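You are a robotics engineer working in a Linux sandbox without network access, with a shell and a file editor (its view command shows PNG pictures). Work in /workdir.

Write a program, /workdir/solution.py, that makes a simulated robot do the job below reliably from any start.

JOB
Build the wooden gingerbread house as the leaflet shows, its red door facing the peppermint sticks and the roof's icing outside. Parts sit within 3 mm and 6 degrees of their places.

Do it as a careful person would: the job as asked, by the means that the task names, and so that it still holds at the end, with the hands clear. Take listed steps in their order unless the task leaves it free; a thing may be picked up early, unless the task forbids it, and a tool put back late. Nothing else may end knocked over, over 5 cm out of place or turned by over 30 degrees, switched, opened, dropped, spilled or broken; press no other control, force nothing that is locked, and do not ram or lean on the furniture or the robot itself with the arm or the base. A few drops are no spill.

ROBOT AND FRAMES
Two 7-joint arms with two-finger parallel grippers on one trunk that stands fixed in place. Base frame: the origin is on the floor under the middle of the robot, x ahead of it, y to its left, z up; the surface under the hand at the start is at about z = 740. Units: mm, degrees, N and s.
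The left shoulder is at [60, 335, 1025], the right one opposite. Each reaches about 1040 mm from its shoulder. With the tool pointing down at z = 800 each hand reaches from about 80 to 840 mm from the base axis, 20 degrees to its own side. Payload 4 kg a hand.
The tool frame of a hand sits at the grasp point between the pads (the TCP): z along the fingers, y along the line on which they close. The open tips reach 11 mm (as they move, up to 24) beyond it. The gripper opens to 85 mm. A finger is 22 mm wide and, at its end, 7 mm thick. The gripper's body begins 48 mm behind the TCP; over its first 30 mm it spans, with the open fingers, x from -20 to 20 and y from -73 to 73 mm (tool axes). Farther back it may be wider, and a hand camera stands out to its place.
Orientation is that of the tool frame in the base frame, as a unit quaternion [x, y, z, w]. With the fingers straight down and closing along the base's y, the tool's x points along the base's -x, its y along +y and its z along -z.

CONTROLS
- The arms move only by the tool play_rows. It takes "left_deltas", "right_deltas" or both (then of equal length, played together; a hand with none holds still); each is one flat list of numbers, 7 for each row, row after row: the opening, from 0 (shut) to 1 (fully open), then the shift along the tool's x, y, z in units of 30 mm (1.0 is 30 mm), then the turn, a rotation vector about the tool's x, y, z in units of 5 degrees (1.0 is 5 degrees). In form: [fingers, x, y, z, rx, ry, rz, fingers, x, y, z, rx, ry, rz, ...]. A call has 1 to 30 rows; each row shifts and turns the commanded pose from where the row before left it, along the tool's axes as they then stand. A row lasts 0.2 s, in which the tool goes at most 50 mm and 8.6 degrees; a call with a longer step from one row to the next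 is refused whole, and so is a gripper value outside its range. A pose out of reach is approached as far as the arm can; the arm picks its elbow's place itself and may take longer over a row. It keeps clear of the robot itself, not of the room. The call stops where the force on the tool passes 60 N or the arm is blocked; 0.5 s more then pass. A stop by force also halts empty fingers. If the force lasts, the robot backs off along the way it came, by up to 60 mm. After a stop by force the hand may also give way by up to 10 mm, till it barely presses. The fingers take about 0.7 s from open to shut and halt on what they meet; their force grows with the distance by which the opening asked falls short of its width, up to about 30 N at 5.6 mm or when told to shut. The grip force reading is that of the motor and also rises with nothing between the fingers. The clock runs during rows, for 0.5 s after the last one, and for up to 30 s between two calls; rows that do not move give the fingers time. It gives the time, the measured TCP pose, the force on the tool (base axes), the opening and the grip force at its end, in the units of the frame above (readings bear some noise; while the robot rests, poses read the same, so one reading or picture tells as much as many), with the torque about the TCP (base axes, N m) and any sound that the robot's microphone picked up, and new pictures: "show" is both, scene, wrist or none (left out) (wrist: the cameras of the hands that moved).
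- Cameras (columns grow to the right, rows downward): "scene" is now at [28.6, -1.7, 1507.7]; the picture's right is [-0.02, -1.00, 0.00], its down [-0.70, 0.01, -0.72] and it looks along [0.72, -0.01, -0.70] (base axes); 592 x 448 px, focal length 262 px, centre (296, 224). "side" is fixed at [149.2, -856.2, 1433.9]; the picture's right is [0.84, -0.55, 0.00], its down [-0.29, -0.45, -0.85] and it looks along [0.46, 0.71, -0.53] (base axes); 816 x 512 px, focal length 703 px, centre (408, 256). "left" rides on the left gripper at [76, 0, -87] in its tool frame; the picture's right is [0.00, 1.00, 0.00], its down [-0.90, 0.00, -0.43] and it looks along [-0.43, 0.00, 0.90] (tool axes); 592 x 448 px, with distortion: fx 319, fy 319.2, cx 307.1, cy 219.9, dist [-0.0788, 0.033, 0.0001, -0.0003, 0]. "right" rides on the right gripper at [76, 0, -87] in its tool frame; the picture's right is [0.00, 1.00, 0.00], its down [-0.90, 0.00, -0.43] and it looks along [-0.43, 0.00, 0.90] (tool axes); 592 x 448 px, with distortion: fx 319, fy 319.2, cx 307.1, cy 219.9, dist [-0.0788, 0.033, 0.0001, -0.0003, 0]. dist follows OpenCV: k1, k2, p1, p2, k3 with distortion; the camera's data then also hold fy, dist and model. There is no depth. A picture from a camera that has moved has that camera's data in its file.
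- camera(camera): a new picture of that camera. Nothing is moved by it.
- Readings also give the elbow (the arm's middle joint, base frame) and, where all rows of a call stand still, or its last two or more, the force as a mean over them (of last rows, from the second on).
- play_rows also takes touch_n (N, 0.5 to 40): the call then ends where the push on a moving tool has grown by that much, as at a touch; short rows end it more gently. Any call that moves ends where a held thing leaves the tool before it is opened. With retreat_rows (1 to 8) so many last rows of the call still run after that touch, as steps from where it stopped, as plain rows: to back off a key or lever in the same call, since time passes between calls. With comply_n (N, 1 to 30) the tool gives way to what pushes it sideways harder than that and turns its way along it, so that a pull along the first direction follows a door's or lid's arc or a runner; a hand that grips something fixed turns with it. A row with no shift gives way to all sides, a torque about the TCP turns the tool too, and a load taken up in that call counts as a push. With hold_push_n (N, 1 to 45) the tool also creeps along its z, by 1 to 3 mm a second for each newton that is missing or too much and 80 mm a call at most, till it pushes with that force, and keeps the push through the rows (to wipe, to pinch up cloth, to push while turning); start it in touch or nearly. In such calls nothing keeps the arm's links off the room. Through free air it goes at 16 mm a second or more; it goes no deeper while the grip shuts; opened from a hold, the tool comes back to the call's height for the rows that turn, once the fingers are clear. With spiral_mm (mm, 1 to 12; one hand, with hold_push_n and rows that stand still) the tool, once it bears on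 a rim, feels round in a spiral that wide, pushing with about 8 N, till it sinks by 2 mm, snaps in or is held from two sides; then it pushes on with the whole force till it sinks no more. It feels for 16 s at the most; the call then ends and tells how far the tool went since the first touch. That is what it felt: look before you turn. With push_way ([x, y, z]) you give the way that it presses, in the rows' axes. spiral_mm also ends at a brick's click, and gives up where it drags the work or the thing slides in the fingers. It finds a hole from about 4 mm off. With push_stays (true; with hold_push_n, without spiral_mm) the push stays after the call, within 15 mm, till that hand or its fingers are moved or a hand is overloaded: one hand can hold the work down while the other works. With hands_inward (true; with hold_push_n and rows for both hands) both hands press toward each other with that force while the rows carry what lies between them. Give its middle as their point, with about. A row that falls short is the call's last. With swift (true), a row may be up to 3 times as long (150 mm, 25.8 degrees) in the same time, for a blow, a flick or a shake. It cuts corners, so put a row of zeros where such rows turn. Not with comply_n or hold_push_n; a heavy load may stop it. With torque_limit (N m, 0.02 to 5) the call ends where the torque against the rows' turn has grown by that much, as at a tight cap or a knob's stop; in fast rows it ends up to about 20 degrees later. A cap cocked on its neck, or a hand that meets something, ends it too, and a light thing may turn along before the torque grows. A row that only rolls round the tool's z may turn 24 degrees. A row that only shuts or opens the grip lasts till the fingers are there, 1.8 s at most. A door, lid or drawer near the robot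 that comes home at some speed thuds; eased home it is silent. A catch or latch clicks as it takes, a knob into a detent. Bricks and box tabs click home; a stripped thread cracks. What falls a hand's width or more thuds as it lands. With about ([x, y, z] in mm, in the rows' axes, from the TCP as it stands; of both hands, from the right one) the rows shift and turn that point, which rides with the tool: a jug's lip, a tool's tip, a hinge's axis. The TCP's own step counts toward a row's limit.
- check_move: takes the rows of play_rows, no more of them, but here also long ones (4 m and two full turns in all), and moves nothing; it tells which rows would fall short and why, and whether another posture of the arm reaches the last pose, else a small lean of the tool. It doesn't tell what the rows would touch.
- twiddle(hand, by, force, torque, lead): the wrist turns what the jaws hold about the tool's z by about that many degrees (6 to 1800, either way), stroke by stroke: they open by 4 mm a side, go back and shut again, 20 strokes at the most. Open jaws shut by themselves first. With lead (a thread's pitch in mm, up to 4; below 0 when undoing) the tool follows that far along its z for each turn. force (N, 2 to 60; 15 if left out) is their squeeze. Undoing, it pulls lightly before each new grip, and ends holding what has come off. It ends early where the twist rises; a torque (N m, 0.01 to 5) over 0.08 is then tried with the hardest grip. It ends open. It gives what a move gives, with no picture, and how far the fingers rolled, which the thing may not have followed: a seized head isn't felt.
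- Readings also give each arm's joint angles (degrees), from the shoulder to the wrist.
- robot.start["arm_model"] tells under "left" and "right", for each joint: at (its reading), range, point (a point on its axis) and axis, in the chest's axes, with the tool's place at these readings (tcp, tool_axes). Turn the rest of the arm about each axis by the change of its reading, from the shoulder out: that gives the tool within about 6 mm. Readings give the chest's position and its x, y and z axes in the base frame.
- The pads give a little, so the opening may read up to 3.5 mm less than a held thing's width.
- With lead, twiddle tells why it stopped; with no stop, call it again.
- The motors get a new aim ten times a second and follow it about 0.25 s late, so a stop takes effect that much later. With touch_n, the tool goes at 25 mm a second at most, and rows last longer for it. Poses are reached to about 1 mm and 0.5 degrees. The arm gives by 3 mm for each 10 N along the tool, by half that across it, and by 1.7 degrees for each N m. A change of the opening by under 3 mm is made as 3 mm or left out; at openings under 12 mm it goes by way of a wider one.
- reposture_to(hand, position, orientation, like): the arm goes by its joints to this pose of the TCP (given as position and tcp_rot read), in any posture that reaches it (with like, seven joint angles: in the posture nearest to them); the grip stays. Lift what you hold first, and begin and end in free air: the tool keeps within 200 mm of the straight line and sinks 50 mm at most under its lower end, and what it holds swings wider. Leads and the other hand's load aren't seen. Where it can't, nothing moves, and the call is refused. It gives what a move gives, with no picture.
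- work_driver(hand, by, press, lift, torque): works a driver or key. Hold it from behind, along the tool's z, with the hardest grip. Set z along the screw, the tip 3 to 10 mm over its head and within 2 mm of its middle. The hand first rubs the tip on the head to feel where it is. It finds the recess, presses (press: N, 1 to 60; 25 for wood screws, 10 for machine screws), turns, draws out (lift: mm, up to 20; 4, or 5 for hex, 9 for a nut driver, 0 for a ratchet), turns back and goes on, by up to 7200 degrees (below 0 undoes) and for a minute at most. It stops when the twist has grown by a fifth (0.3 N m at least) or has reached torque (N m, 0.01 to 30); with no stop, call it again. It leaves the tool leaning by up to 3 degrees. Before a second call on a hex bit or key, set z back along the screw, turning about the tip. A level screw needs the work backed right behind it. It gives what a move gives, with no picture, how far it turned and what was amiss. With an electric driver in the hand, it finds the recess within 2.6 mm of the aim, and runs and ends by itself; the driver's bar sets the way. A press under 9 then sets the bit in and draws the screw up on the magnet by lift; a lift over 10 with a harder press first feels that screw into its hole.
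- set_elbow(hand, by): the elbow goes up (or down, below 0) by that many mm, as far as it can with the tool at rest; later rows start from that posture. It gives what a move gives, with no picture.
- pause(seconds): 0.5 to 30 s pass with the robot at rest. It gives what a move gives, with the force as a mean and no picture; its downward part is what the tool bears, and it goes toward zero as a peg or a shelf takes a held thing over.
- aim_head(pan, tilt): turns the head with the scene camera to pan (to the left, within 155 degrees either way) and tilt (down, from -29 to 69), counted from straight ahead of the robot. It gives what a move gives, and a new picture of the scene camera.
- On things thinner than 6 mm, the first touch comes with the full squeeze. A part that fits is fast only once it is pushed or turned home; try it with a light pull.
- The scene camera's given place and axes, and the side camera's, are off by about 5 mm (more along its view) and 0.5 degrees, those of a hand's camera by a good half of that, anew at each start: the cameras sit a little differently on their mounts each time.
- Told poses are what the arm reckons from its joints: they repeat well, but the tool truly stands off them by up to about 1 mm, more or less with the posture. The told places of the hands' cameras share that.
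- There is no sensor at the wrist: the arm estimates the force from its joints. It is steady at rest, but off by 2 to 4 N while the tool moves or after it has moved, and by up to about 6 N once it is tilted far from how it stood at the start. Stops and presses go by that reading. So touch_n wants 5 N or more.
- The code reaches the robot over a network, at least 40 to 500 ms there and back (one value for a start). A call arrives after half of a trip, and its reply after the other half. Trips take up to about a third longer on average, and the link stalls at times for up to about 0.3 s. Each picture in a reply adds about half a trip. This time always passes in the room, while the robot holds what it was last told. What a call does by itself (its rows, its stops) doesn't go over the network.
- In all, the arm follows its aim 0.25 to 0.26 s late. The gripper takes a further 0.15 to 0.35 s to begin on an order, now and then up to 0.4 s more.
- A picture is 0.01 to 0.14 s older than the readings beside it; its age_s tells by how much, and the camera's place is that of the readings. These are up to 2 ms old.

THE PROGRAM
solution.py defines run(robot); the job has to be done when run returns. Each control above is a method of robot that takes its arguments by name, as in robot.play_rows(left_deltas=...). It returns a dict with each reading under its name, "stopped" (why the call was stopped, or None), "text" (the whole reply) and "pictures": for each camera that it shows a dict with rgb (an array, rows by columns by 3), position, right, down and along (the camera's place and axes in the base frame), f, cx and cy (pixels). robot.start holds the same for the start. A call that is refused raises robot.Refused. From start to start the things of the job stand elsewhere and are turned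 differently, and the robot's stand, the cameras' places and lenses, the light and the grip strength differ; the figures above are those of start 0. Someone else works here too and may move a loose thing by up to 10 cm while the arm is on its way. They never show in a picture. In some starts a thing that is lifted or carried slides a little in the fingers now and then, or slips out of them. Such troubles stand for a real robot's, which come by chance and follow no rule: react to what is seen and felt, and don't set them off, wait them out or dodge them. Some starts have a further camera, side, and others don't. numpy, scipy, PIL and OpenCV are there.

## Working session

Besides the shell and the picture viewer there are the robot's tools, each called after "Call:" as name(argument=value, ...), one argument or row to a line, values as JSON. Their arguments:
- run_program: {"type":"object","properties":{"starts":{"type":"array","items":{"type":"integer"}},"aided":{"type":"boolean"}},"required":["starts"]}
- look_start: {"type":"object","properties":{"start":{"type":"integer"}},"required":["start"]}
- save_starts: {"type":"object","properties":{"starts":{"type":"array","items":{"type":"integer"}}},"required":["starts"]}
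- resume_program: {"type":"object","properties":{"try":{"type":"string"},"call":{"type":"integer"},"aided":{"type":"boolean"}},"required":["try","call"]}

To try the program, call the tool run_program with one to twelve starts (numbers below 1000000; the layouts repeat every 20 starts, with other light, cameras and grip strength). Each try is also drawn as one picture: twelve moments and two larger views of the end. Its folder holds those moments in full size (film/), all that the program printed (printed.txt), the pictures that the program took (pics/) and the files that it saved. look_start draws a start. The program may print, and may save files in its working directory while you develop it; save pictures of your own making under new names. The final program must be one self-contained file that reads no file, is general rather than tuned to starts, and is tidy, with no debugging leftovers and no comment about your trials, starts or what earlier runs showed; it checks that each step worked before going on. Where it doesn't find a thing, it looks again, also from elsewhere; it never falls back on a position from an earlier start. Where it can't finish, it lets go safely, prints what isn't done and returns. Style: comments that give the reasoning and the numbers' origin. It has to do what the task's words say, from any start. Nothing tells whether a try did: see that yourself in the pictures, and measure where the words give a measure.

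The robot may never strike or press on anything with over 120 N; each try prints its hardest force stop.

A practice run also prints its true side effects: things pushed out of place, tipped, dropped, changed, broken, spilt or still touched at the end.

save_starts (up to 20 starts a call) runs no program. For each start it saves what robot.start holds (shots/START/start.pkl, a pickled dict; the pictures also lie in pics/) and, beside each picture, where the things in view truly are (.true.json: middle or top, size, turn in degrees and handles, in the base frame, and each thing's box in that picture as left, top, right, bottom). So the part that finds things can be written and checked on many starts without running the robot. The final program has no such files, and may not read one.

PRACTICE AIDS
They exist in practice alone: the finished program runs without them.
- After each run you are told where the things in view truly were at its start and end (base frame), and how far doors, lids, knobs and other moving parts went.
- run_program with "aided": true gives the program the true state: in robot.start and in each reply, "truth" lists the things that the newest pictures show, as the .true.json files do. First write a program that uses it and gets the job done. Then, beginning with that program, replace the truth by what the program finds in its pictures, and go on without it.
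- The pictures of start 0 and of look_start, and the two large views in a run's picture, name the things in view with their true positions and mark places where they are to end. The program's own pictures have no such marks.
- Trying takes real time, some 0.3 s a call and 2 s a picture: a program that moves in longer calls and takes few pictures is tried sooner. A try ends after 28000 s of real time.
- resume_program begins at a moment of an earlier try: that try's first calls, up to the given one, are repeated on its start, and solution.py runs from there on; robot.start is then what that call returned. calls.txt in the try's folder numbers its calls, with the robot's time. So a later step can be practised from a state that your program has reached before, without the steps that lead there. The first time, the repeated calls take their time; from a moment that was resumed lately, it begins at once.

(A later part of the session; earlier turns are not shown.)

View /workdir/v/scenes0.png

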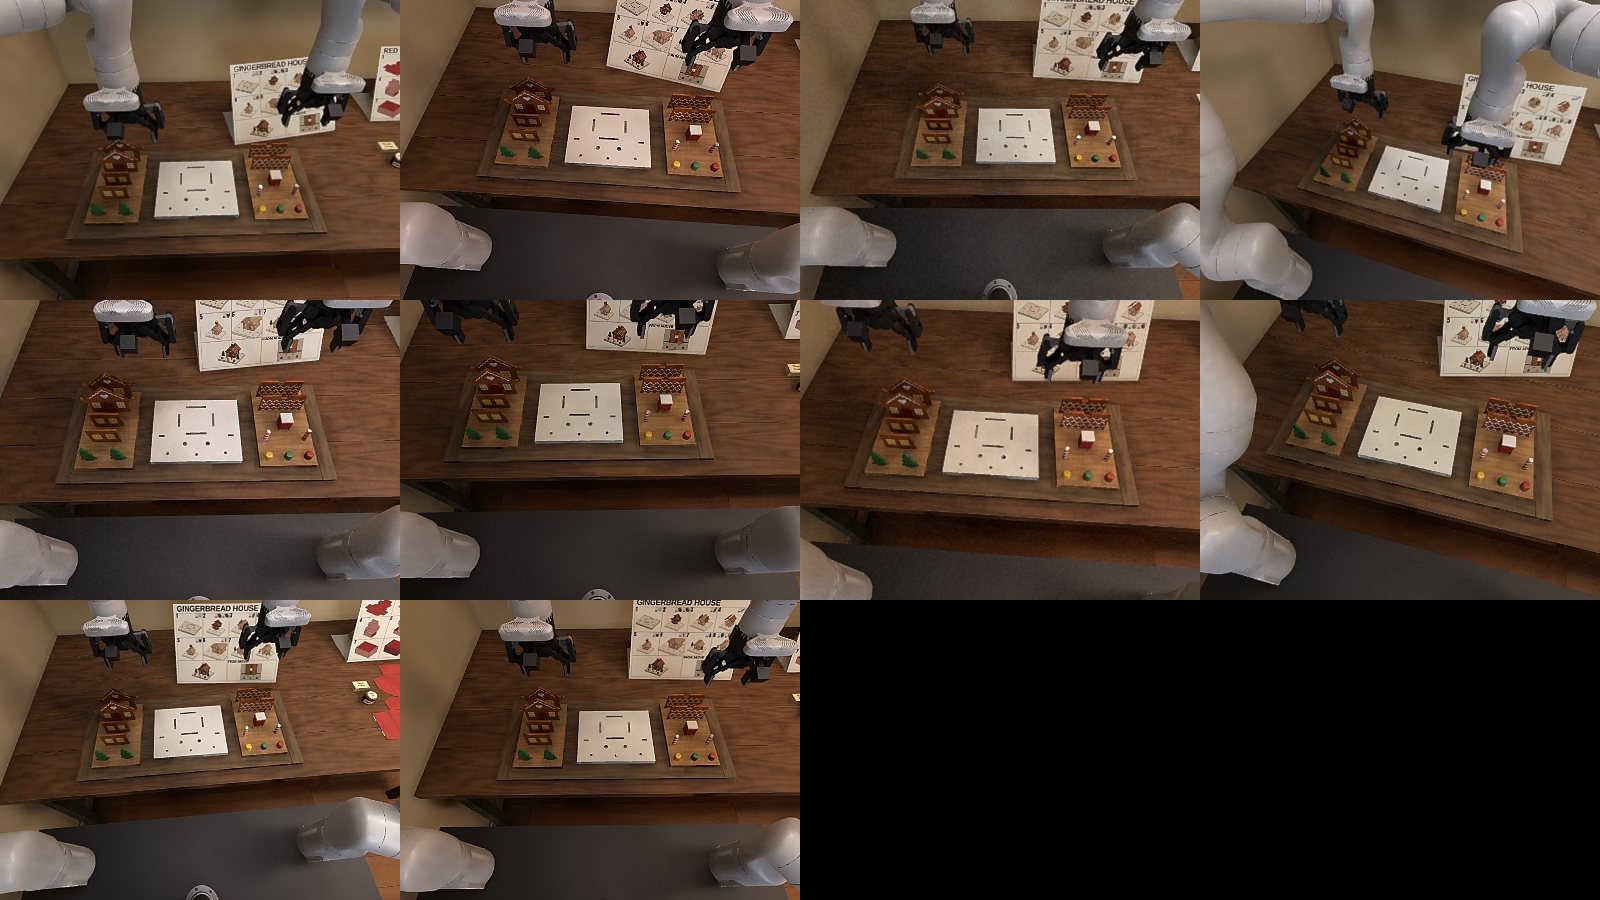

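View /workdir/v/scenes1.png

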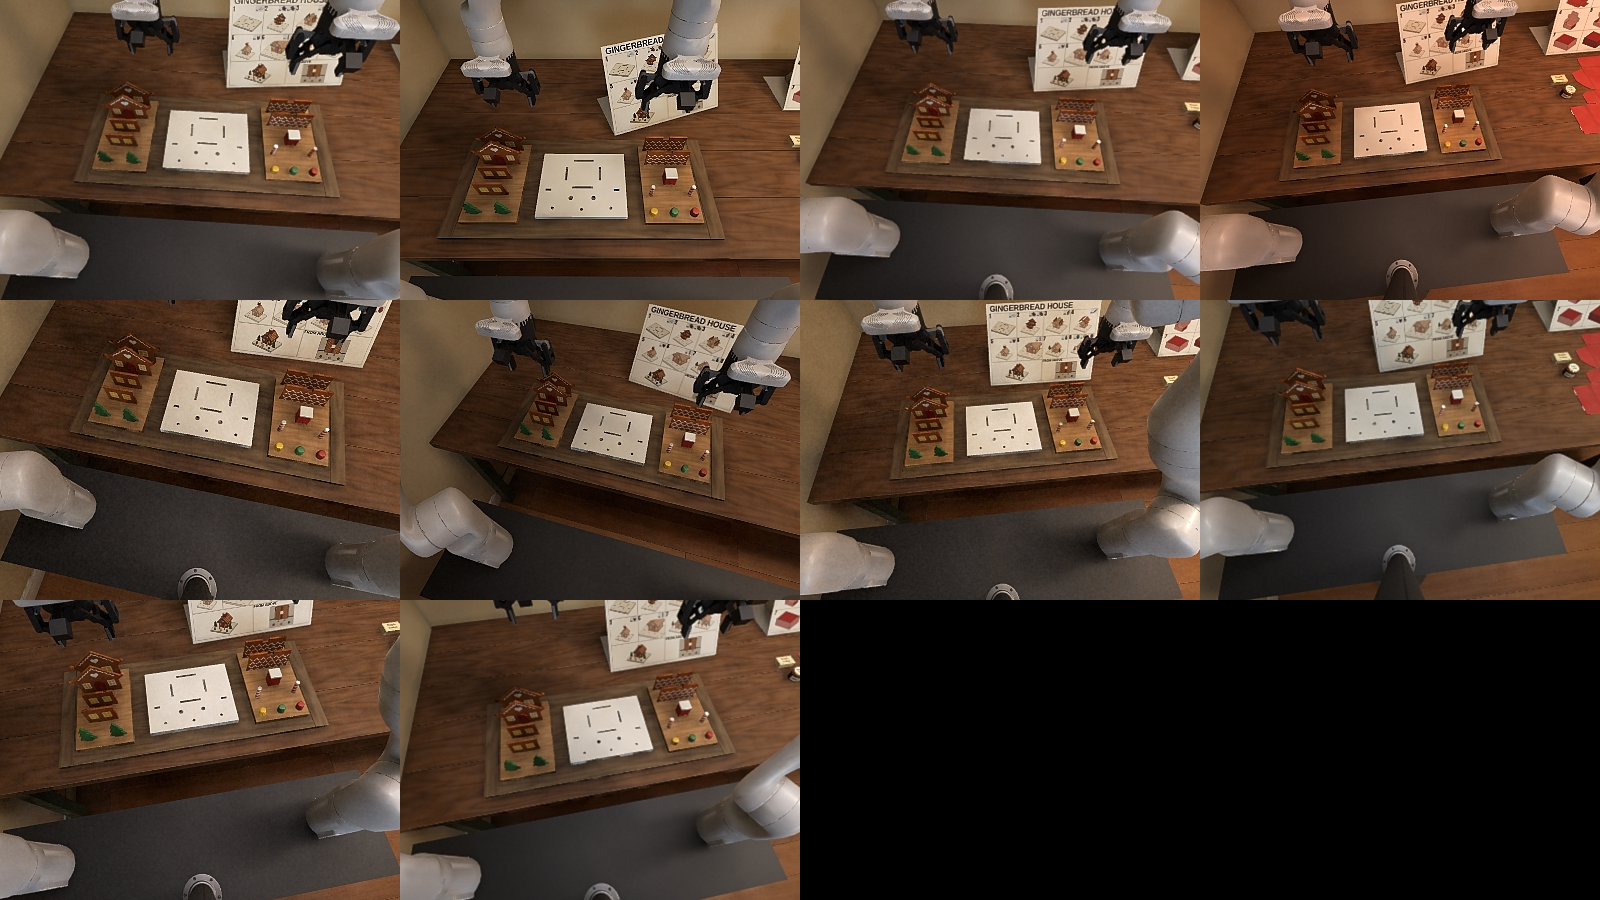

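View /workdir/v/leaf.png

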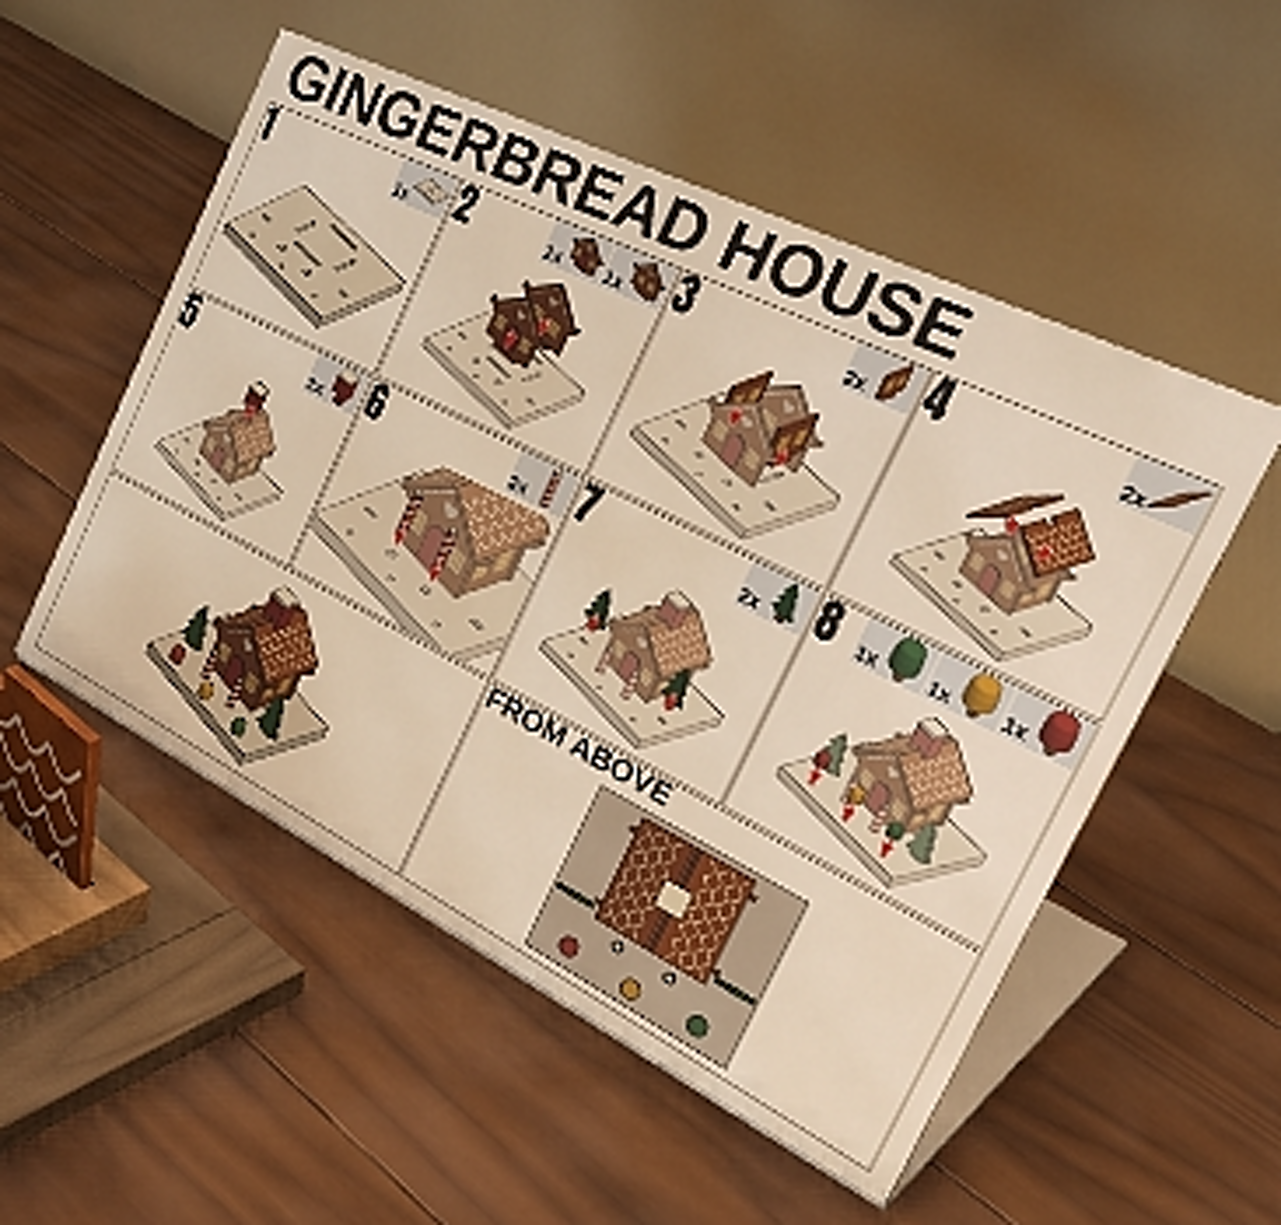

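```bash
cd /workdir; python3 -c "
import json,glob,pickle
for i in range(20):
    th={}
    s=pickle.load(open(f'shots/{i}/start.pkl','rb'))
    for f in sorted(glob.glob(f'shots/{i}/pics/*.true.json')):
        for t in json.load(open(f))['things']:
            th[(t['name'],tuple(t['centre']))]=t
    print('==',i,s['left_position'],s['right_position'],s['chest position'],s['head pan, tilt'],len(th))
    if i<6:
      for t in th.values(): print('   ',t['name'],t['centre'],t['size'],t['yaw'],t['tilt'],t['foot_top_z'])
    else:
      for t in th.values():
        if 'block' in t['name'] or 'door' in t['name']: print('   ',t['name'],t['centre'],t['size'],t['yaw'],t['tilt'],t['foot_top_z'])
"
```

```text
== 0 [438.3, 138.7, 1077.5] [476.2, -261.9, 1078.9] [0.0, 0.1, 1024.9] [-1.2, 44.1] 16
    door gable [562.0, 250.0, 825.0] [153.0, 9.0, 130.0] -90.0 0 [760.0, 890.0]
    window gable [614.0, 250.0, 825.0] [153.0, 6.0, 130.0] -90.0 0 [760.0, 890.0]
    side wall panel [514.0, 250.0, 799.0] [82.0, 6.0, 78.0] -90.0 0 [760.0, 838.0]
    side wall panel [464.0, 250.0, 799.0] [82.0, 6.0, 78.0] -90.0 0 [760.0, 838.0]
    roof panel [617.0, -250.0, 801.0] [125.0, 11.0, 83.0] -90.0 0 [760.0, 843.0]
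    roof panel [567.0, -250.0, 801.0] [125.0, 11.0, 83.0] -90.0 0 [760.0, 843.0]
    chimney [504.0, -250.0, 792.0] [33.0, 31.0, 64.0] -90.0 0 [760.0, 824.0]
    fir tree [409.0, 290.0, 802.0] [46.0, 6.0, 83.0] -90.0 0 [760.0, 844.0]
    fir tree [409.0, 210.0, 802.0] [46.0, 6.0, 83.0] -90.0 0 [760.0, 844.0]
    peppermint stick [464.0, -195.0, 790.0] [12.0, 12.0, 60.0] -90.0 0 [760.0, 820.0]
    peppermint stick [464.0, -305.0, 790.0] [12.0, 12.0, 60.0] -90.0 0 [760.0, 820.0]
    red gumdrop [409.0, -305.0, 777.0] [22.0, 22.0, 32.0] -90.0 0 [760.0, 793.0]
    yellow gumdrop [409.0, -195.0, 777.0] [22.0, 22.0, 32.0] -90.0 0 [760.0, 793.0]
    green gumdrop [409.0, -250.0, 777.0] [22.0, 22.0, 32.0] -90.0 0 [760.0, 793.0]
    slotted block [509.0, -250.0, 763.0] [156.0, 250.0, 18.0] -90.0 0 [754.0, 772.0]
    slotted block [509.0, 250.0, 763.0] [156.0, 250.0, 18.0] -90.0 0 [754.0, 772.0]
== 1 [433.3, 153.4, 1054.3] [412.6, -203.2, 1081.8] [0.1, 0.0, 1024.7] [3.5, 59.4] 16
    door gable [462.0, 250.0, 825.0] [153.0, 9.0, 130.0] -90.0 0 [760.0, 890.0]
    window gable [514.0, 250.0, 825.0] [153.0, 6.0, 130.0] -90.0 0 [760.0, 890.0]
    side wall panel [414.0, 250.0, 799.0] [82.0, 6.0, 78.0] -90.0 0 [760.0, 838.0]
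    side wall panel [364.0, 250.0, 799.0] [82.0, 6.0, 78.0] -90.0 0 [760.0, 838.0]
    roof panel [517.0, -250.0, 801.0] [125.0, 11.0, 83.0] -90.0 0 [760.0, 843.0]
    roof panel [467.0, -250.0, 801.0] [125.0, 11.0, 83.0] -90.0 0 [760.0, 843.0]
    chimney [404.0, -250.0, 792.0] [33.0, 31.0, 64.0] -90.0 0 [760.0, 824.0]
    fir tree [309.0, 290.0, 802.0] [46.0, 6.0, 83.0] -90.0 0 [760.0, 844.0]
    fir tree [309.0, 210.0, 802.0] [46.0, 6.0, 83.0] -90.0 0 [760.0, 844.0]
    peppermint stick [364.0, -195.0, 790.0] [12.0, 12.0, 60.0] -90.0 0 [760.0, 820.0]
    peppermint stick [364.0, -305.0, 790.0] [12.0, 12.0, 60.0] -90.0 0 [760.0, 820.0]
    red gumdrop [309.0, -305.0, 777.0] [22.0, 22.0, 32.0] -90.0 0 [760.0, 793.0]
    yellow gumdrop [309.0, -195.0, 777.0] [22.0, 22.0, 32.0] -90.0 0 [760.0, 793.0]
    green gumdrop [309.0, -250.0, 777.0] [22.0, 22.0, 32.0] -90.0 0 [760.0, 793.0]
    slotted block [409.0, 250.0, 763.0] [156.0, 250.0, 18.0] -90.0 0 [754.0, 772.0]
    slotted block [409.0, -250.0, 763.0] [156.0, 250.0, 18.0] -90.0 0 [754.0, 772.0]
== 2 [524.8, 143.7, 1019.4] [451.6, -302.0, 1038.3] [-0.0, -0.1, 1024.8] [0.5, 59.3] 16
    door gable [462.0, 200.0, 825.0] [153.0, 9.0, 130.0] -90.0 0 [760.0, 890.0]
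    window gable [514.0, 200.0, 825.0] [153.0, 6.0, 130.0] -90.0 0 [760.0, 890.0]
    side wall panel [414.0, 200.0, 799.0] [82.0, 6.0, 78.0] -90.0 0 [760.0, 838.0]
    side wall panel [364.0, 200.0, 799.0] [82.0, 6.0, 78.0] -90.0 0 [760.0, 838.0]
    roof panel [517.0, -300.0, 801.0] [125.0, 11.0, 83.0] -90.0 0 [760.0, 843.0]
    roof panel [467.0, -300.0, 801.0] [125.0, 11.0, 83.0] -90.0 0 [760.0, 843.0]
    chimney [404.0, -300.0, 792.0] [33.0, 31.0, 64.0] -90.0 0 [760.0, 824.0]
    fir tree [309.0, 240.0, 802.0] [46.0, 6.0, 83.0] -90.0 0 [760.0, 844.0]
    fir tree [309.0, 160.0, 802.0] [46.0, 6.0, 83.0] -90.0 0 [760.0, 844.0]
    peppermint stick [364.0, -245.0, 790.0] [12.0, 12.0, 60.0] -90.0 0 [760.0, 820.0]
    peppermint stick [364.0, -355.0, 790.0] [12.0, 12.0, 60.0] -90.0 0 [760.0, 820.0]
    red gumdrop [309.0, -355.0, 777.0] [22.0, 22.0, 32.0] -90.0 0 [760.0, 793.0]
    yellow gumdrop [309.0, -245.0, 777.0] [22.0, 22.0, 32.0] -90.0 0 [760.0, 793.0]
    green gumdrop [309.0, -300.0, 777.0] [22.0, 22.0, 32.0] -90.0 0 [760.0, 793.0]
    slotted block [409.0, -300.0, 763.0] [156.0, 250.0, 18.0] -90.0 0 [754.0, 772.0]
    slotted block [409.0, 200.0, 763.0] [156.0, 250.0, 18.0] -90.0 0 [754.0, 772.0]
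== 3 [476.5, 261.3, 1015.6] [372.5, -53.3, 1051.5] [-0.0, -0.1, 1025.0] [16.4, 47.0] 16
    door gable [512.0, 350.0, 825.0] [153.0, 9.0, 130.0] -90.0 0 [760.0, 890.0]
    window gable [564.0, 350.0, 825.0] [153.0, 6.0, 130.0] -90.0 0 [760.0, 890.0]
    side wall panel [464.0, 350.0, 799.0] [82.0, 6.0, 78.0] -90.0 0 [760.0, 838.0]
    side wall panel [414.0, 350.0, 799.0] [82.0, 6.0, 78.0] -90.0 0 [760.0, 838.0]
    roof panel [567.0, -150.0, 801.0] [125.0, 11.0, 83.0] -90.0 0 [760.0, 843.0]
    roof panel [517.0, -150.0, 801.0] [125.0, 11.0, 83.0] -90.0 0 [760.0, 843.0]
    chimney [454.0, -150.0, 792.0] [33.0, 31.0, 64.0] -90.0 0 [760.0, 824.0]
    fir tree [359.0, 390.0, 802.0] [46.0, 6.0, 83.0] -90.0 0 [760.0, 844.0]
    fir tree [359.0, 310.0, 802.0] [46.0, 6.0, 83.0] -90.0 0 [760.0, 844.0]
    peppermint stick [414.0, -95.0, 790.0] [12.0, 12.0, 60.0] -90.0 0 [760.0, 820.0]
    peppermint stick [414.0, -205.0, 790.0] [12.0, 12.0, 60.0] -90.0 0 [760.0, 820.0]
    red gumdrop [359.0, -205.0, 777.0] [22.0, 22.0, 32.0] -90.0 0 [760.0, 793.0]
    yellow gumdrop [359.0, -95.0, 777.0] [22.0, 22.0, 32.0] -90.0 0 [760.0, 793.0]
    green gumdrop [359.0, -150.0, 777.0] [22.0, 22.0, 32.0] -90.0 0 [760.0, 793.0]
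    slotted block [459.0, 350.0, 763.0] [156.0, 250.0, 18.0] -90.0 0 [754.0, 772.0]
    snow base [449.0, 100.0, 764.0] [250.0, 200.0, 20.0] -90.0 0 [754.0, 774.0]
== 4 [446.2, 111.5, 1035.8] [402.7, -221.1, 1091.3] [0.2, -0.2, 1024.8] [-1.1, 60.1] 16
    door gable [462.0, 250.0, 825.0] [153.0, 9.0, 130.0] -90.0 0 [760.0, 890.0]
    window gable [514.0, 250.0, 825.0] [153.0, 6.0, 130.0] -90.0 0 [760.0, 890.0]
    side wall panel [414.0, 250.0, 799.0] [82.0, 6.0, 78.0] -90.0 0 [760.0, 838.0]
    side wall panel [364.0, 250.0, 799.0] [82.0, 6.0, 78.0] -90.0 0 [760.0, 838.0]
    roof panel [517.0, -250.0, 801.0] [125.0, 11.0, 83.0] -90.0 0 [760.0, 843.0]
    roof panel [467.0, -250.0, 801.0] [125.0, 11.0, 83.0] -90.0 0 [760.0, 843.0]
    chimney [404.0, -250.0, 792.0] [33.0, 31.0, 64.0] -90.0 0 [760.0, 824.0]
    fir tree [309.0, 290.0, 802.0] [46.0, 6.0, 83.0] -90.0 0 [760.0, 844.0]
    fir tree [309.0, 210.0, 802.0] [46.0, 6.0, 83.0] -90.0 0 [760.0, 844.0]
    peppermint stick [364.0, -195.0, 790.0] [12.0, 12.0, 60.0] -90.0 0 [760.0, 820.0]
    peppermint stick [364.0, -305.0, 790.0] [12.0, 12.0, 60.0] -90.0 0 [760.0, 820.0]
    red gumdrop [309.0, -305.0, 777.0] [22.0, 22.0, 32.0] -90.0 0 [760.0, 793.0]
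    yellow gumdrop [309.0, -195.0, 777.0] [22.0, 22.0, 32.0] -90.0 0 [760.0, 793.0]
    green gumdrop [309.0, -250.0, 777.0] [22.0, 22.0, 32.0] -90.0 0 [760.0, 793.0]
    snow base [399.0, 0.0, 764.0] [250.0, 200.0, 20.0] -90.0 0 [754.0, 774.0]
    slotted block [409.0, 250.0, 763.0] [156.0, 250.0, 18.0] -90.0 0 [754.0, 772.0]
== 5 [410.2, 207.5, 1103.7] [437.7, -141.1, 1085.2] [0.0, -0.2, 1024.9] [-0.6, 61.0] 16
    door gable [512.0, 300.0, 825.0] [153.0, 9.0, 130.0] -90.0 0 [760.0, 890.0]
    window gable [564.0, 300.0, 825.0] [153.0, 6.0, 130.0] -90.0 0 [760.0, 890.0]
    side wall panel [464.0, 300.0, 799.0] [82.0, 6.0, 78.0] -90.0 0 [760.0, 838.0]
    side wall panel [414.0, 300.0, 799.0] [82.0, 6.0, 78.0] -90.0 0 [760.0, 838.0]
    roof panel [567.0, -200.0, 801.0] [125.0, 11.0, 83.0] -90.0 0 [760.0, 843.0]
    roof panel [517.0, -200.0, 801.0] [125.0, 11.0, 83.0] -90.0 0 [760.0, 843.0]
    chimney [454.0, -200.0, 792.0] [33.0, 31.0, 64.0] -90.0 0 [760.0, 824.0]
    fir tree [359.0, 340.0, 802.0] [46.0, 6.0, 83.0] -90.0 0 [760.0, 844.0]
    fir tree [359.0, 260.0, 802.0] [46.0, 6.0, 83.0] -90.0 0 [760.0, 844.0]
    peppermint stick [414.0, -145.0, 790.0] [12.0, 12.0, 60.0] -90.0 0 [760.0, 820.0]
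    peppermint stick [414.0, -255.0, 790.0] [12.0, 12.0, 60.0] -90.0 0 [760.0, 820.0]
    red gumdrop [359.0, -255.0, 777.0] [22.0, 22.0, 32.0] -90.0 0 [760.0, 793.0]
    yellow gumdrop [359.0, -145.0, 777.0] [22.0, 22.0, 32.0] -90.0 0 [760.0, 793.0]
    green gumdrop [359.0, -200.0, 777.0] [22.0, 22.0, 32.0] -90.0 0 [760.0, 793.0]
    slotted block [459.0, -200.0, 763.0] [156.0, 250.0, 18.0] -90.0 0 [754.0, 772.0]
    slotted block [459.0, 300.0, 763.0] [156.0, 250.0, 18.0] -90.0 0 [754.0, 772.0]
== 6 [478.3, 258.2, 1075.9] [445.5, -113.3, 1049.2] [-0.1, -0.1, 1025.0] [3.6, 55.6] 16
    door gable [512.0, 300.0, 825.0] [153.0, 9.0, 130.0] -90.0 0 [760.0, 890.0]
    slotted block [459.0, -200.0, 763.0] [156.0, 250.0, 18.0] -90.0 0 [754.0, 772.0]
    slotted block [459.0, 300.0, 763.0] [156.0, 250.0, 18.0] -90.0 0 [754.0, 772.0]
== 7 [526.4, 345.9, 1019.3] [451.5, -87.7, 1097.3] [0.1, 0.0, 1024.7] [14.3, 56.6] 16
    door gable [512.0, 350.0, 825.0] [153.0, 9.0, 130.0] -90.0 0 [760.0, 890.0]
    slotted block [459.0, 350.0, 763.0] [156.0, 250.0, 18.0] -90.0 0 [754.0, 772.0]
    slotted block [459.0, -150.0, 763.0] [156.0, 250.0, 18.0] -90.0 0 [754.0, 772.0]
== 8 [520.8, 156.4, 1038.9] [497.5, -218.2, 1054.9] [0.2, 0.0, 1024.8] [-4.7, 57.2] 16
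    door gable [512.0, 250.0, 825.0] [153.0, 9.0, 130.0] -90.0 0 [760.0, 890.0]
    slotted block [459.0, -250.0, 763.0] [156.0, 250.0, 18.0] -90.0 0 [754.0, 772.0]
    slotted block [459.0, 250.0, 763.0] [156.0, 250.0, 18.0] -90.0 0 [754.0, 772.0]
== 9 [442.0, 126.5, 1079.5] [442.2, -315.9, 1041.3] [0.0, 0.3, 1024.8] [-0.2, 56.6] 16
    door gable [512.0, 200.0, 825.0] [153.0, 9.0, 130.0] -90.0 0 [760.0, 890.0]
    slotted block [459.0, -300.0, 763.0] [156.0, 250.0, 18.0] -90.0 0 [754.0, 772.0]
    slotted block [459.0, 200.0, 763.0] [156.0, 250.0, 18.0] -90.0 0 [754.0, 772.0]
== 10 [520.2, 156.0, 1012.6] [407.6, -212.7, 1084.1] [-0.1, 0.1, 1024.7] [3.6, 58.5] 16
    door gable [462.0, 250.0, 825.0] [153.0, 9.0, 130.0] -90.0 0 [760.0, 890.0]
    slotted block [409.0, 250.0, 763.0] [156.0, 250.0, 18.0] -90.0 0 [754.0, 772.0]
== 11 [498.8, 215.7, 1009.4] [435.9, -147.2, 1057.9] [-0.1, -0.0, 1025.0] [0.4, 50.1] 16
    door gable [462.0, 300.0, 825.0] [153.0, 9.0, 130.0] -90.0 0 [760.0, 890.0]
    slotted block [409.0, 300.0, 763.0] [156.0, 250.0, 18.0] -90.0 0 [754.0, 772.0]
    slotted block [409.0, -200.0, 763.0] [156.0, 250.0, 18.0] -90.0 0 [754.0, 772.0]
== 12 [503.6, 202.9, 1046.4] [479.2, -256.0, 1057.0] [-0.1, 0.0, 1024.5] [2.6, 59.6] 16
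    door gable [462.0, 250.0, 825.0] [153.0, 9.0, 130.0] -90.0 0 [760.0, 890.0]
    slotted block [409.0, 250.0, 763.0] [156.0, 250.0, 18.0] -90.0 0 [754.0, 772.0]
    slotted block [409.0, -250.0, 763.0] [156.0, 250.0, 18.0] -90.0 0 [754.0, 772.0]
== 13 [442.3, 123.7, 1082.4] [485.4, -245.7, 1048.0] [-0.0, -0.0, 1024.8] [-5.8, 60.4] 16
    door gable [462.0, 250.0, 825.0] [153.0, 9.0, 130.0] -90.0 0 [760.0, 890.0]
    slotted block [409.0, -250.0, 763.0] [156.0, 250.0, 18.0] -90.0 0 [754.0, 772.0]
== 14 [498.8, 216.8, 1033.5] [440.1, -134.2, 1055.4] [0.1, 0.1, 1024.8] [11.1, 65.2] 16
    door gable [462.0, 300.0, 825.0] [153.0, 9.0, 130.0] -90.0 0 [760.0, 890.0]
    slotted block [409.0, 300.0, 763.0] [156.0, 250.0, 18.0] -90.0 0 [754.0, 772.0]
    slotted block [409.0, -200.0, 763.0] [156.0, 250.0, 18.0] -90.0 0 [754.0, 772.0]
== 15 [439.0, 321.0, 1061.0] [432.8, -154.1, 1061.7] [0.0, -0.1, 1024.8] [15.0, 54.5] 16
    door gable [562.0, 350.0, 825.0] [153.0, 9.0, 130.0] -90.0 0 [760.0, 890.0]
    slotted block [509.0, 350.0, 763.0] [156.0, 250.0, 18.0] -90.0 0 [754.0, 772.0]
    slotted block [509.0, -150.0, 763.0] [156.0, 250.0, 18.0] -90.0 0 [754.0, 772.0]
== 16 [436.8, 142.8, 1100.7] [502.7, -340.9, 998.1] [-0.0, 0.0, 1025.0] [-5.6, 58.1] 16
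    door gable [512.0, 200.0, 825.0] [153.0, 9.0, 130.0] -90.0 0 [760.0, 890.0]
    slotted block [459.0, -300.0, 763.0] [156.0, 250.0, 18.0] -90.0 0 [754.0, 772.0]
== 17 [427.1, 169.6, 1088.4] [470.9, -271.4, 1016.5] [0.1, -0.0, 1024.8] [-7.0, 64.1] 16
    door gable [462.0, 250.0, 825.0] [153.0, 9.0, 130.0] -90.0 0 [760.0, 890.0]
    slotted block [409.0, -250.0, 763.0] [156.0, 250.0, 18.0] -90.0 0 [754.0, 772.0]
== 18 [436.3, 144.4, 1065.0] [511.5, -363.7, 1027.5] [-0.1, 0.1, 1024.8] [-9.7, 63.8] 16
    door gable [512.0, 200.0, 825.0] [153.0, 9.0, 130.0] -90.0 0 [760.0, 890.0]
    slotted block [459.0, -300.0, 763.0] [156.0, 250.0, 18.0] -90.0 0 [754.0, 772.0]
    slotted block [459.0, 200.0, 763.0] [156.0, 250.0, 18.0] -90.0 0 [754.0, 772.0]
== 19 [541.3, 46.5, 1096.2] [434.4, -327.9, 1085.4] [-0.1, -0.1, 1024.8] [-9.5, 59.9] 16
    door gable [462.0, 150.0, 825.0] [153.0, 9.0, 130.0] -90.0 0 [760.0, 890.0]
    slotted block [409.0, -350.0, 763.0] [156.0, 250.0, 18.0] -90.0 0 [754.0, 772.0]
    slotted block [409.0, 150.0, 763.0] [156.0, 250.0, 18.0] -90.0 0 [754.0, 772.0]
```

```bash
cd /workdir; python3 -c "
import cv2,numpy as np
ims=[cv2.imread(f'shots/{i}/pics/000_side.png') for i in range(20)]
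print([i.shape for i in ims])
for k in range(4):
    sub=[cv2.resize(i,(816,512)) for i in ims[k*6:k*6+6]]
    sub+= [np.zeros_like(sub[0])]*(6-len(sub))
    cv2.imwrite(f'v/sides{k}.png',np.vstack([np.hstack(sub[r*2:r*2+2]) for r in range(3)]))
"
```

```text
[(512, 816, 3), (512, 816, 3), (512, 816, 3), (512, 816, 3), (512, 816, 3), (512, 816, 3), (512, 816, 3), (512, 816, 3), (512, 816, 3), (512, 816, 3), (512, 816, 3), (512, 816, 3), (512, 816, 3), (512, 816, 3), (512, 816, 3), (512, 816, 3), (512, 816, 3), (512, 816, 3), (512, 816, 3), (512, 816, 3)]
```

View /workdir/v/sides0.png

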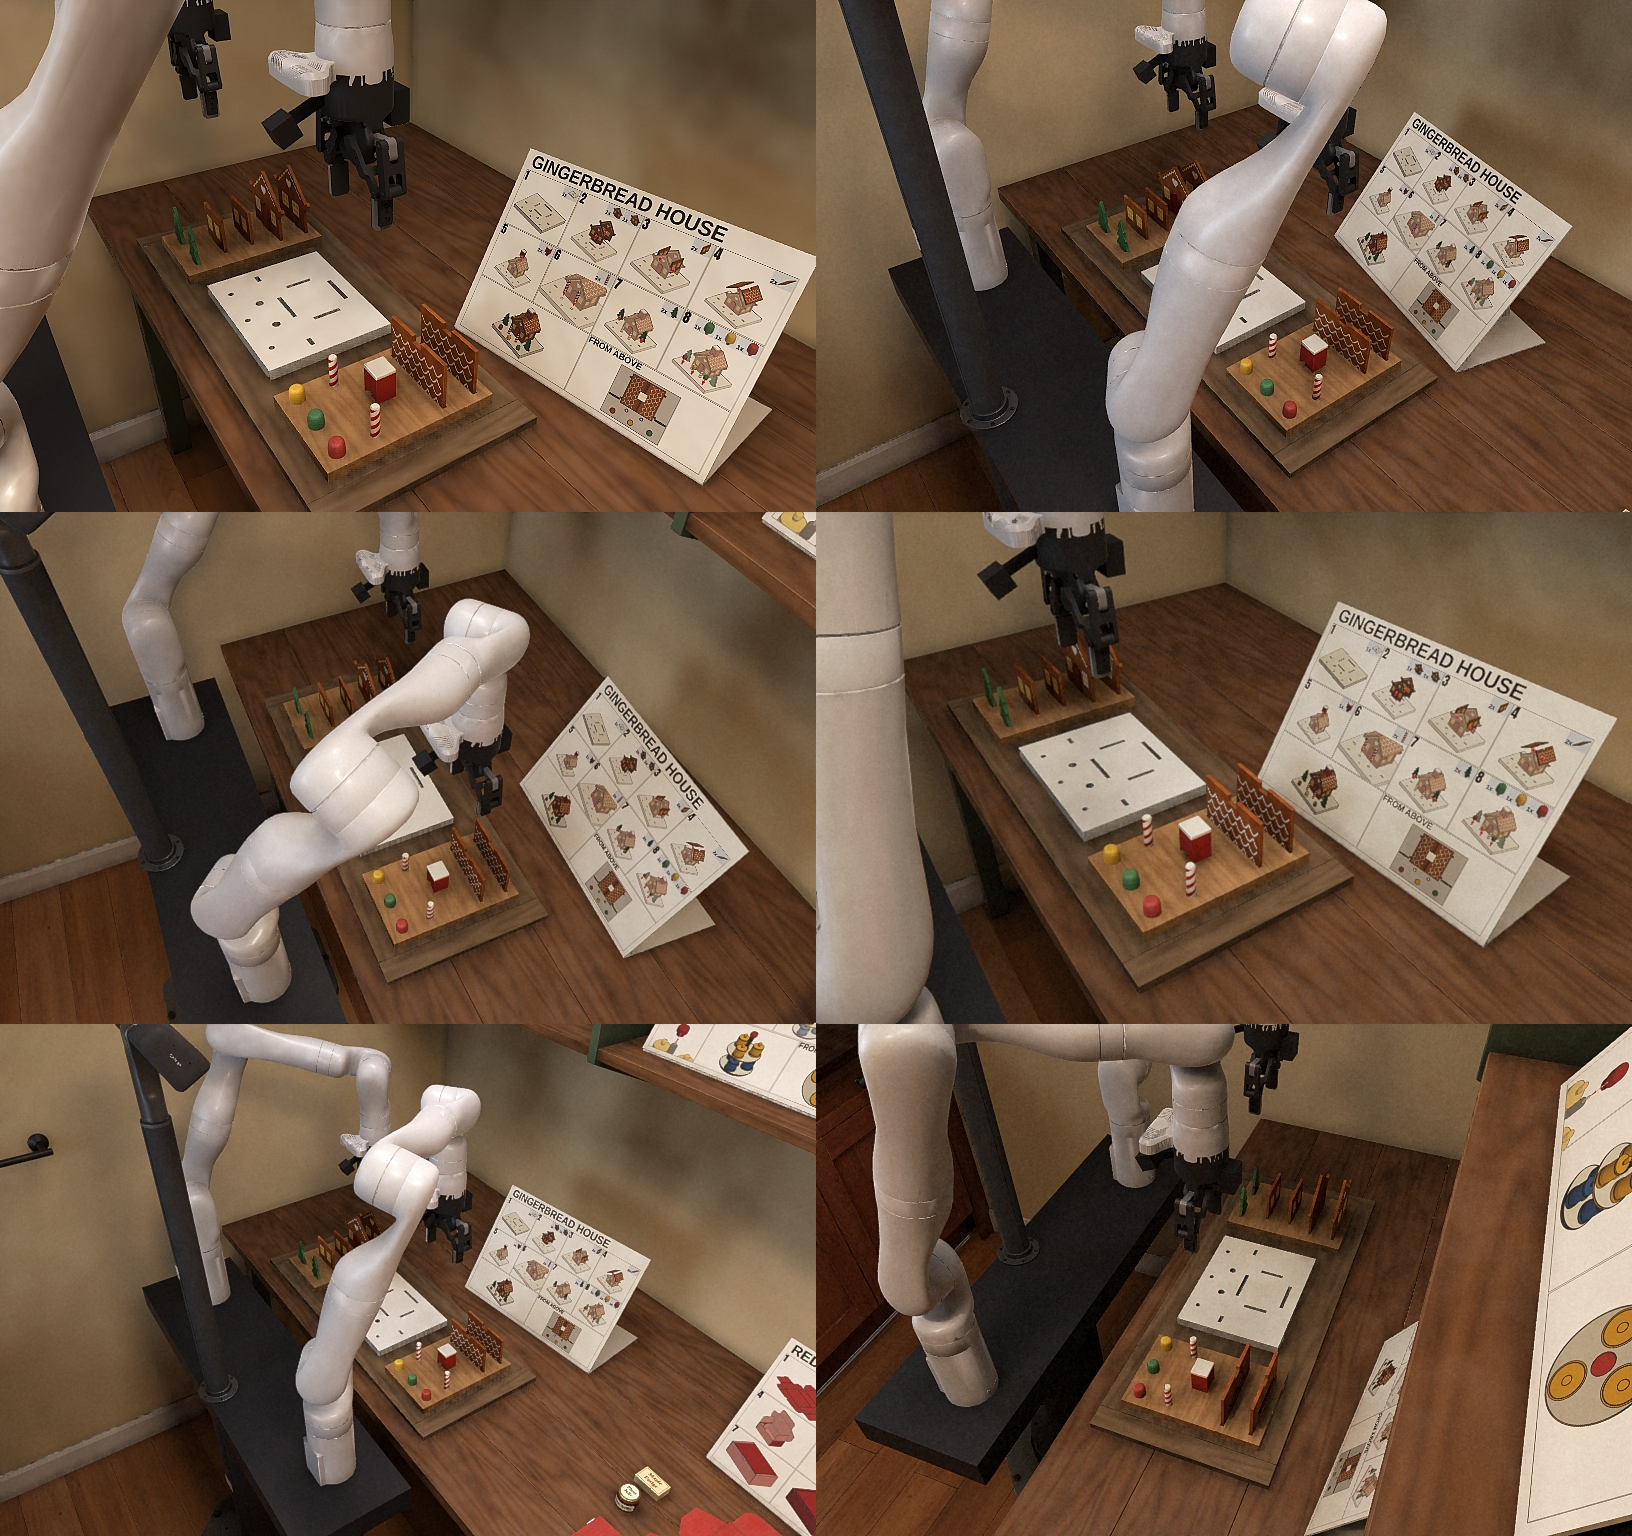

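```bash
mkdir -p /workdir/dev; cd /workdir/dev; cat > base.py <<'EOF'
import numpy as np, cv2, pickle, time
from scipy.spatial.transform import Rotation as Rot

DOWN = np.diag([-1.0, 1.0, -1.0])
def rx(a): return Rot.from_euler('x', a, degrees=True).as_matrix()
def ry(a): return Rot.from_euler('y', a, degrees=True).as_matrix()
def rz(a): return Rot.from_euler('z', a, degrees=True).as_matrix()
CAM_P = np.array([76., 0, -87])
class Arm:
    def __init__(s, robot, name):
        s.robot, s.name = robot, name
        s.take(robot.start)
        s.open = min(1.0, robot.start[name + '_grip_width'] / 85.0)
    def take(s, r):
        s.r = r
        s.p = np.array(r[s.name + '_position'], float)
        s.R = Rot.from_quat(r[s.name + '_tcp_rot']).as_matrix()
        s.f = np.array(r[s.name + '_force'], float)
        s.w = r[s.name + '_grip_width']
    def rows(s, pts, step=40., turn=8.):
        p, R = s.p, s.R
        out = []
        for (q, Q) in pts:
            q = np.array(q, float)
            rv = Rot.from_matrix(R.T @ Q).as_rotvec(degrees=True)
            n = int(max(1, np.ceil(np.linalg.norm(q - p) / step), np.ceil(np.linalg.norm(rv) / turn)))
            for i in range(n):
                Ri = R @ Rot.from_rotvec(rv * i / n, degrees=True).as_matrix()
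                out.append([s.open, *(Ri.T @ (q - p) / n / 30), *(rv / n / 5)])
            p, R = q, Q
        return out
    def play(s, rows, **kw):
        for i in range(0, len(rows), 30):
            k = dict(kw)
            if i + 30 < len(rows): k.pop('show', None)
            r = s.robot.play_rows(**{s.name + '_deltas': [float(x) for row in rows[i:i + 30] for x in row]}, **k)
            s.take(r)
            if r['stopped']:
                print('stopped', r['stopped']); break
        return r
    def go(s, p, R=None, step=40., **kw):
        return s.play(s.rows([(p, s.R if R is None else R)], step), **kw)
    def path(s, pts, step=40., **kw):
        return s.play(s.rows(pts, step), **kw)
    def grip(s, mm, **kw):
        s.open = min(1, mm / 85.)
        return s.play([[s.open, 0, 0, 0, 0, 0, 0]], **kw)
    def cam_to(s, cam, R):
        return np.array(cam, float) - R @ CAM_P
    def view(s, target, dist, R, **kw):
        along = R @ np.array([-0.43, 0, 0.903])
        p = s.cam_to(np.array(target) - dist * along, R)
        s.go(p, R)
        r = s.robot.camera(camera=s.name)
        print('view', target, dist, 'tcp', p.round(1), 'got', s.p)
        return r['pictures'][s.name]
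EOF
cat > e1.py <<'EOF'
def run(robot):
    L, R = Arm(robot, 'left'), Arm(robot, 'right')
    pics = {}
    # leaflet
    Q = ry(-35) @ DOWN
    R.go([520, -250, 1050], Q)
    r = robot.camera(camera='right'); print(r['text']); print(r.keys())
    R.go([600, -250, 1000], Q, show='wrist')
    print(R.r['text'])
    R.go([500, -300, 1100], DOWN)
    L.view([500, 0, 774], 260, DOWN)
    L.view([500, 0, 774], 260, ry(25) @ DOWN)
    L.go([450, 250, 1050], DOWN)
    L.view([509, 250, 800], 280, DOWN)
    L.view([562, 250, 830], 280, ry(-30) @ DOWN)
    R.view([509, -250, 800], 260, DOWN)
    R.view([567, -250, 800], 240, ry(-30) @ DOWN)
EOF
cat base.py e1.py > ../solution.py
```

```text
(no output)
```

Call:
run_program(
  starts=[0],
  aided=true,
)

```text
start 0: the program ran to its end; ended at 21 s after 17 calls; force stops 0; side effects: none; picture: runs/002_start0/film.png
truly, at the start (base frame, mm): door gable middle [562.0, 250.0, 825.0], turned -90.0 degrees; window gable middle [614.0, 250.0, 825.0], turned -90.0 degrees; side wall panel middle [514.0, 250.0, 799.0], turned -90.0 degrees; side wall panel middle [464.0, 250.0, 799.0], turned -90.0 degrees; roof panel middle [617.0, -250.0, 801.0], turned -90.0 degrees; roof panel middle [567.0, -250.0, 801.0], turned -90.0 degrees; chimney middle [504.0, -250.0, 792.0], turned -90.0 degrees; fir tree middle [409.0, 290.0, 802.0], turned -90.0 degrees; fir tree middle [409.0, 210.0, 802.0], turned -90.0 degrees; peppermint stick middle [464.0, -195.0, 790.0], turned -90.0 degrees; peppermint stick middle [464.0, -305.0, 790.0], turned -90.0 degrees; red gumdrop middle [409.0, -305.0, 777.0], turned -90.0 degrees; yellow gumdrop middle [409.0, -195.0, 777.0], turned -90.0 degrees; green gumdrop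 middle [409.0, -250.0, 777.0], turned -90.0 degrees; slotted block middle [509.0, -250.0, 763.0], turned -90.0 degrees; slotted block middle [509.0, 250.0, 763.0], turned -90.0 degrees
truly, at the end (base frame, mm): door gable middle [562.0, 250.0, 825.0], turned -90.0 degrees; window gable middle [614.0, 250.0, 825.0], turned -90.0 degrees; side wall panel middle [514.0, 250.0, 799.0], turned -90.0 degrees; side wall panel middle [464.0, 250.0, 799.0], turned -90.0 degrees; roof panel middle [617.0, -250.0, 801.0], turned -90.0 degrees; roof panel middle [567.0, -250.0, 801.0], turned -90.0 degrees; chimney middle [504.0, -250.0, 792.0], turned -90.0 degrees; fir tree middle [409.0, 290.0, 802.0], turned -90.0 degrees; fir tree middle [409.0, 210.0, 802.0], turned -90.0 degrees; peppermint stick middle [464.0, -195.0, 790.0], turned -90.0 degrees; peppermint stick middle [464.0, -305.0, 790.0], turned -90.0 degrees; red gumdrop middle [409.0, -305.0, 777.0], turned -90.0 degrees; yellow gumdrop middle [409.0, -195.0, 777.0], turned -90.0 degrees; green gumdrop middle [409.0, -250.0, 777.0], turned -90.0 degrees; slotted block middle [509.0, -250.0, 763.0], turned -90.0 degrees; slotted block middle [509.0, 250.0, 763.0], turned -90.0 degrees
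taken
dict_keys(['stopped', 'text', 'taken', 'truth', 'pictures'])
time_s: 3.9
left_position: [438.4, 138.7, 1077.5]
left_tcp_rot: [0.0, 1.0, 0.0, 0.0]
left_force: [0.3, 0.9, -0.1]
left_ft_torque: [-0.15, 0.02, -0.02]
left_grip_width: 85.3
left_grasp_force: 0.0
left_joint angles: [0.2, 19.4, -37.9, 81.4, 11.9, 83.2, 142.0]
left_elbow: [195.9, 335.9, 1422.8]
right_position: [600.8, -249.6, 1001.3]
right_tcp_rot: [0.001, 0.954, 0.001, 0.301]
right_force: [0.6, 2.3, -2.7]
right_ft_torque: [-0.23, -0.31, -0.36]
right_grip_width: 85.3
right_grasp_force: 0.0
right_joint angles: [-31.0, 26.9, -60.4, 107.3, 62.6, 39.0, 116.0]
right_elbow: [215.2, -432.8, 1402.8]
right joints allow a turn about the tool's z of: [360.0, -70.0]
chest position: [0.0, 0.1, 1024.9]
chest axes: [[1.0, 0.0, 0.0], [0.0, 1.0, -0.0001], [0.0, 0.0001, 1.0]]
head pan, tilt: [-1.2, 44.1]
view [500, 0, 774] 260 tcp [464.2   0.  921.8] got [4.641e+02 1.000e-01 9.227e+02]
view [500, 0, 774] 260 tcp [530.    0.  923.1] got [5.307e+02 5.000e-01 9.221e+02]
view [509, 250, 800] 280 tcp [464.6 250.  965.8] got [464.9 250.5 966.3]
view [562, 250, 830] 280 tcp [440.6 250.  951.4] got [440.8 249.4 952. ]
view [509, -250, 800] 260 tcp [ 473.2 -250.   947.8] got [ 472.8 -250.3  948. ]
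view [567, -250, 800] 240 tcp [ 478.6 -250.   898.7] got [ 478.9 -250.1  898.7]
```

```bash
cd /workdir; ls -R runs; cat runs/002_start0/calls.txt | cut -c1-200
```

```text
runs:
002_start0

runs/002_start0:
calls.txt
film
film.png
pics
printed.txt
solution.py

runs/002_start0/film:
00_0s.png
01_0s.png
02_6s.png
03_6s.png
04_6s.png
05_14s.png
06_14s.png
07_19s.png
08_19s.png
09_19s.png
10_21s.png
11_21s.png

runs/002_start0/pics:
000_left.json
000_left.png
000_right.json
000_right.png
000_scene.json
000_scene.png
000_side.json
000_side.png
002_right.json
002_right.png
003_right.json
003_right.png
007_left.json
007_left.png
009_left.json
009_left.png
013_left.json
013_left.png
015_left.json
015_left.png
018_right.json
018_right.png
020_right.json
020_right.png
1 1.6 s play_rows
2 1.8 s camera
3 3.9 s play_rows
4 6.4 s play_rows
5 9.0 s play_rows
6 9.2 s camera
7 11.0 s play_rows
8 11.1 s camera
9 13.5 s play_rows
10 14.8 s play_rows
11 14.9 s camera
12 16.6 s play_rows
13 16.8 s camera
14 18.7 s play_rows
15 18.8 s camera
16 21.2 s play_rows
17 21.3 s camera
```

```bash
cd /workdir; cat > dev/mont.py <<'EOF'
import sys,cv2,numpy as np
out=sys.argv[1]; cols=int(sys.argv[2]); sc=float(sys.argv[3])
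ims=[]
for f in sys.argv[4:]:
    im=cv2.imread(f); im=cv2.resize(im,None,fx=sc,fy=sc,interpolation=cv2.INTER_CUBIC if sc>1 else cv2.INTER_AREA)
    cv2.putText(im,f.split('/')[-1],(4,14),0,0.5,(0,255,255),1); ims.append(im)
h=max(i.shape[0] for i in ims); w=max(i.shape[1] for i in ims)
ims=[cv2.copyMakeBorder(i,0,h-i.shape[0],0,w-i.shape[1],0) for i in ims]
while len(ims)%cols: ims.append(np.zeros_like(ims[0]))
cv2.imwrite(out,np.vstack([np.hstack(ims[r:r+cols]) for r in range(0,len(ims),cols)]))
EOF
cd runs/002_start0/pics; python3 /workdir/dev/mont.py /workdir/v/a.png 1 2.5 003_right.png;  python3 /workdir/dev/mont.py /workdir/v/b.png 2 1.3 007_left.png 009_left.png 013_left.png 015_left.png 018_right.png 020_right.png
```

```text
(no output)
```

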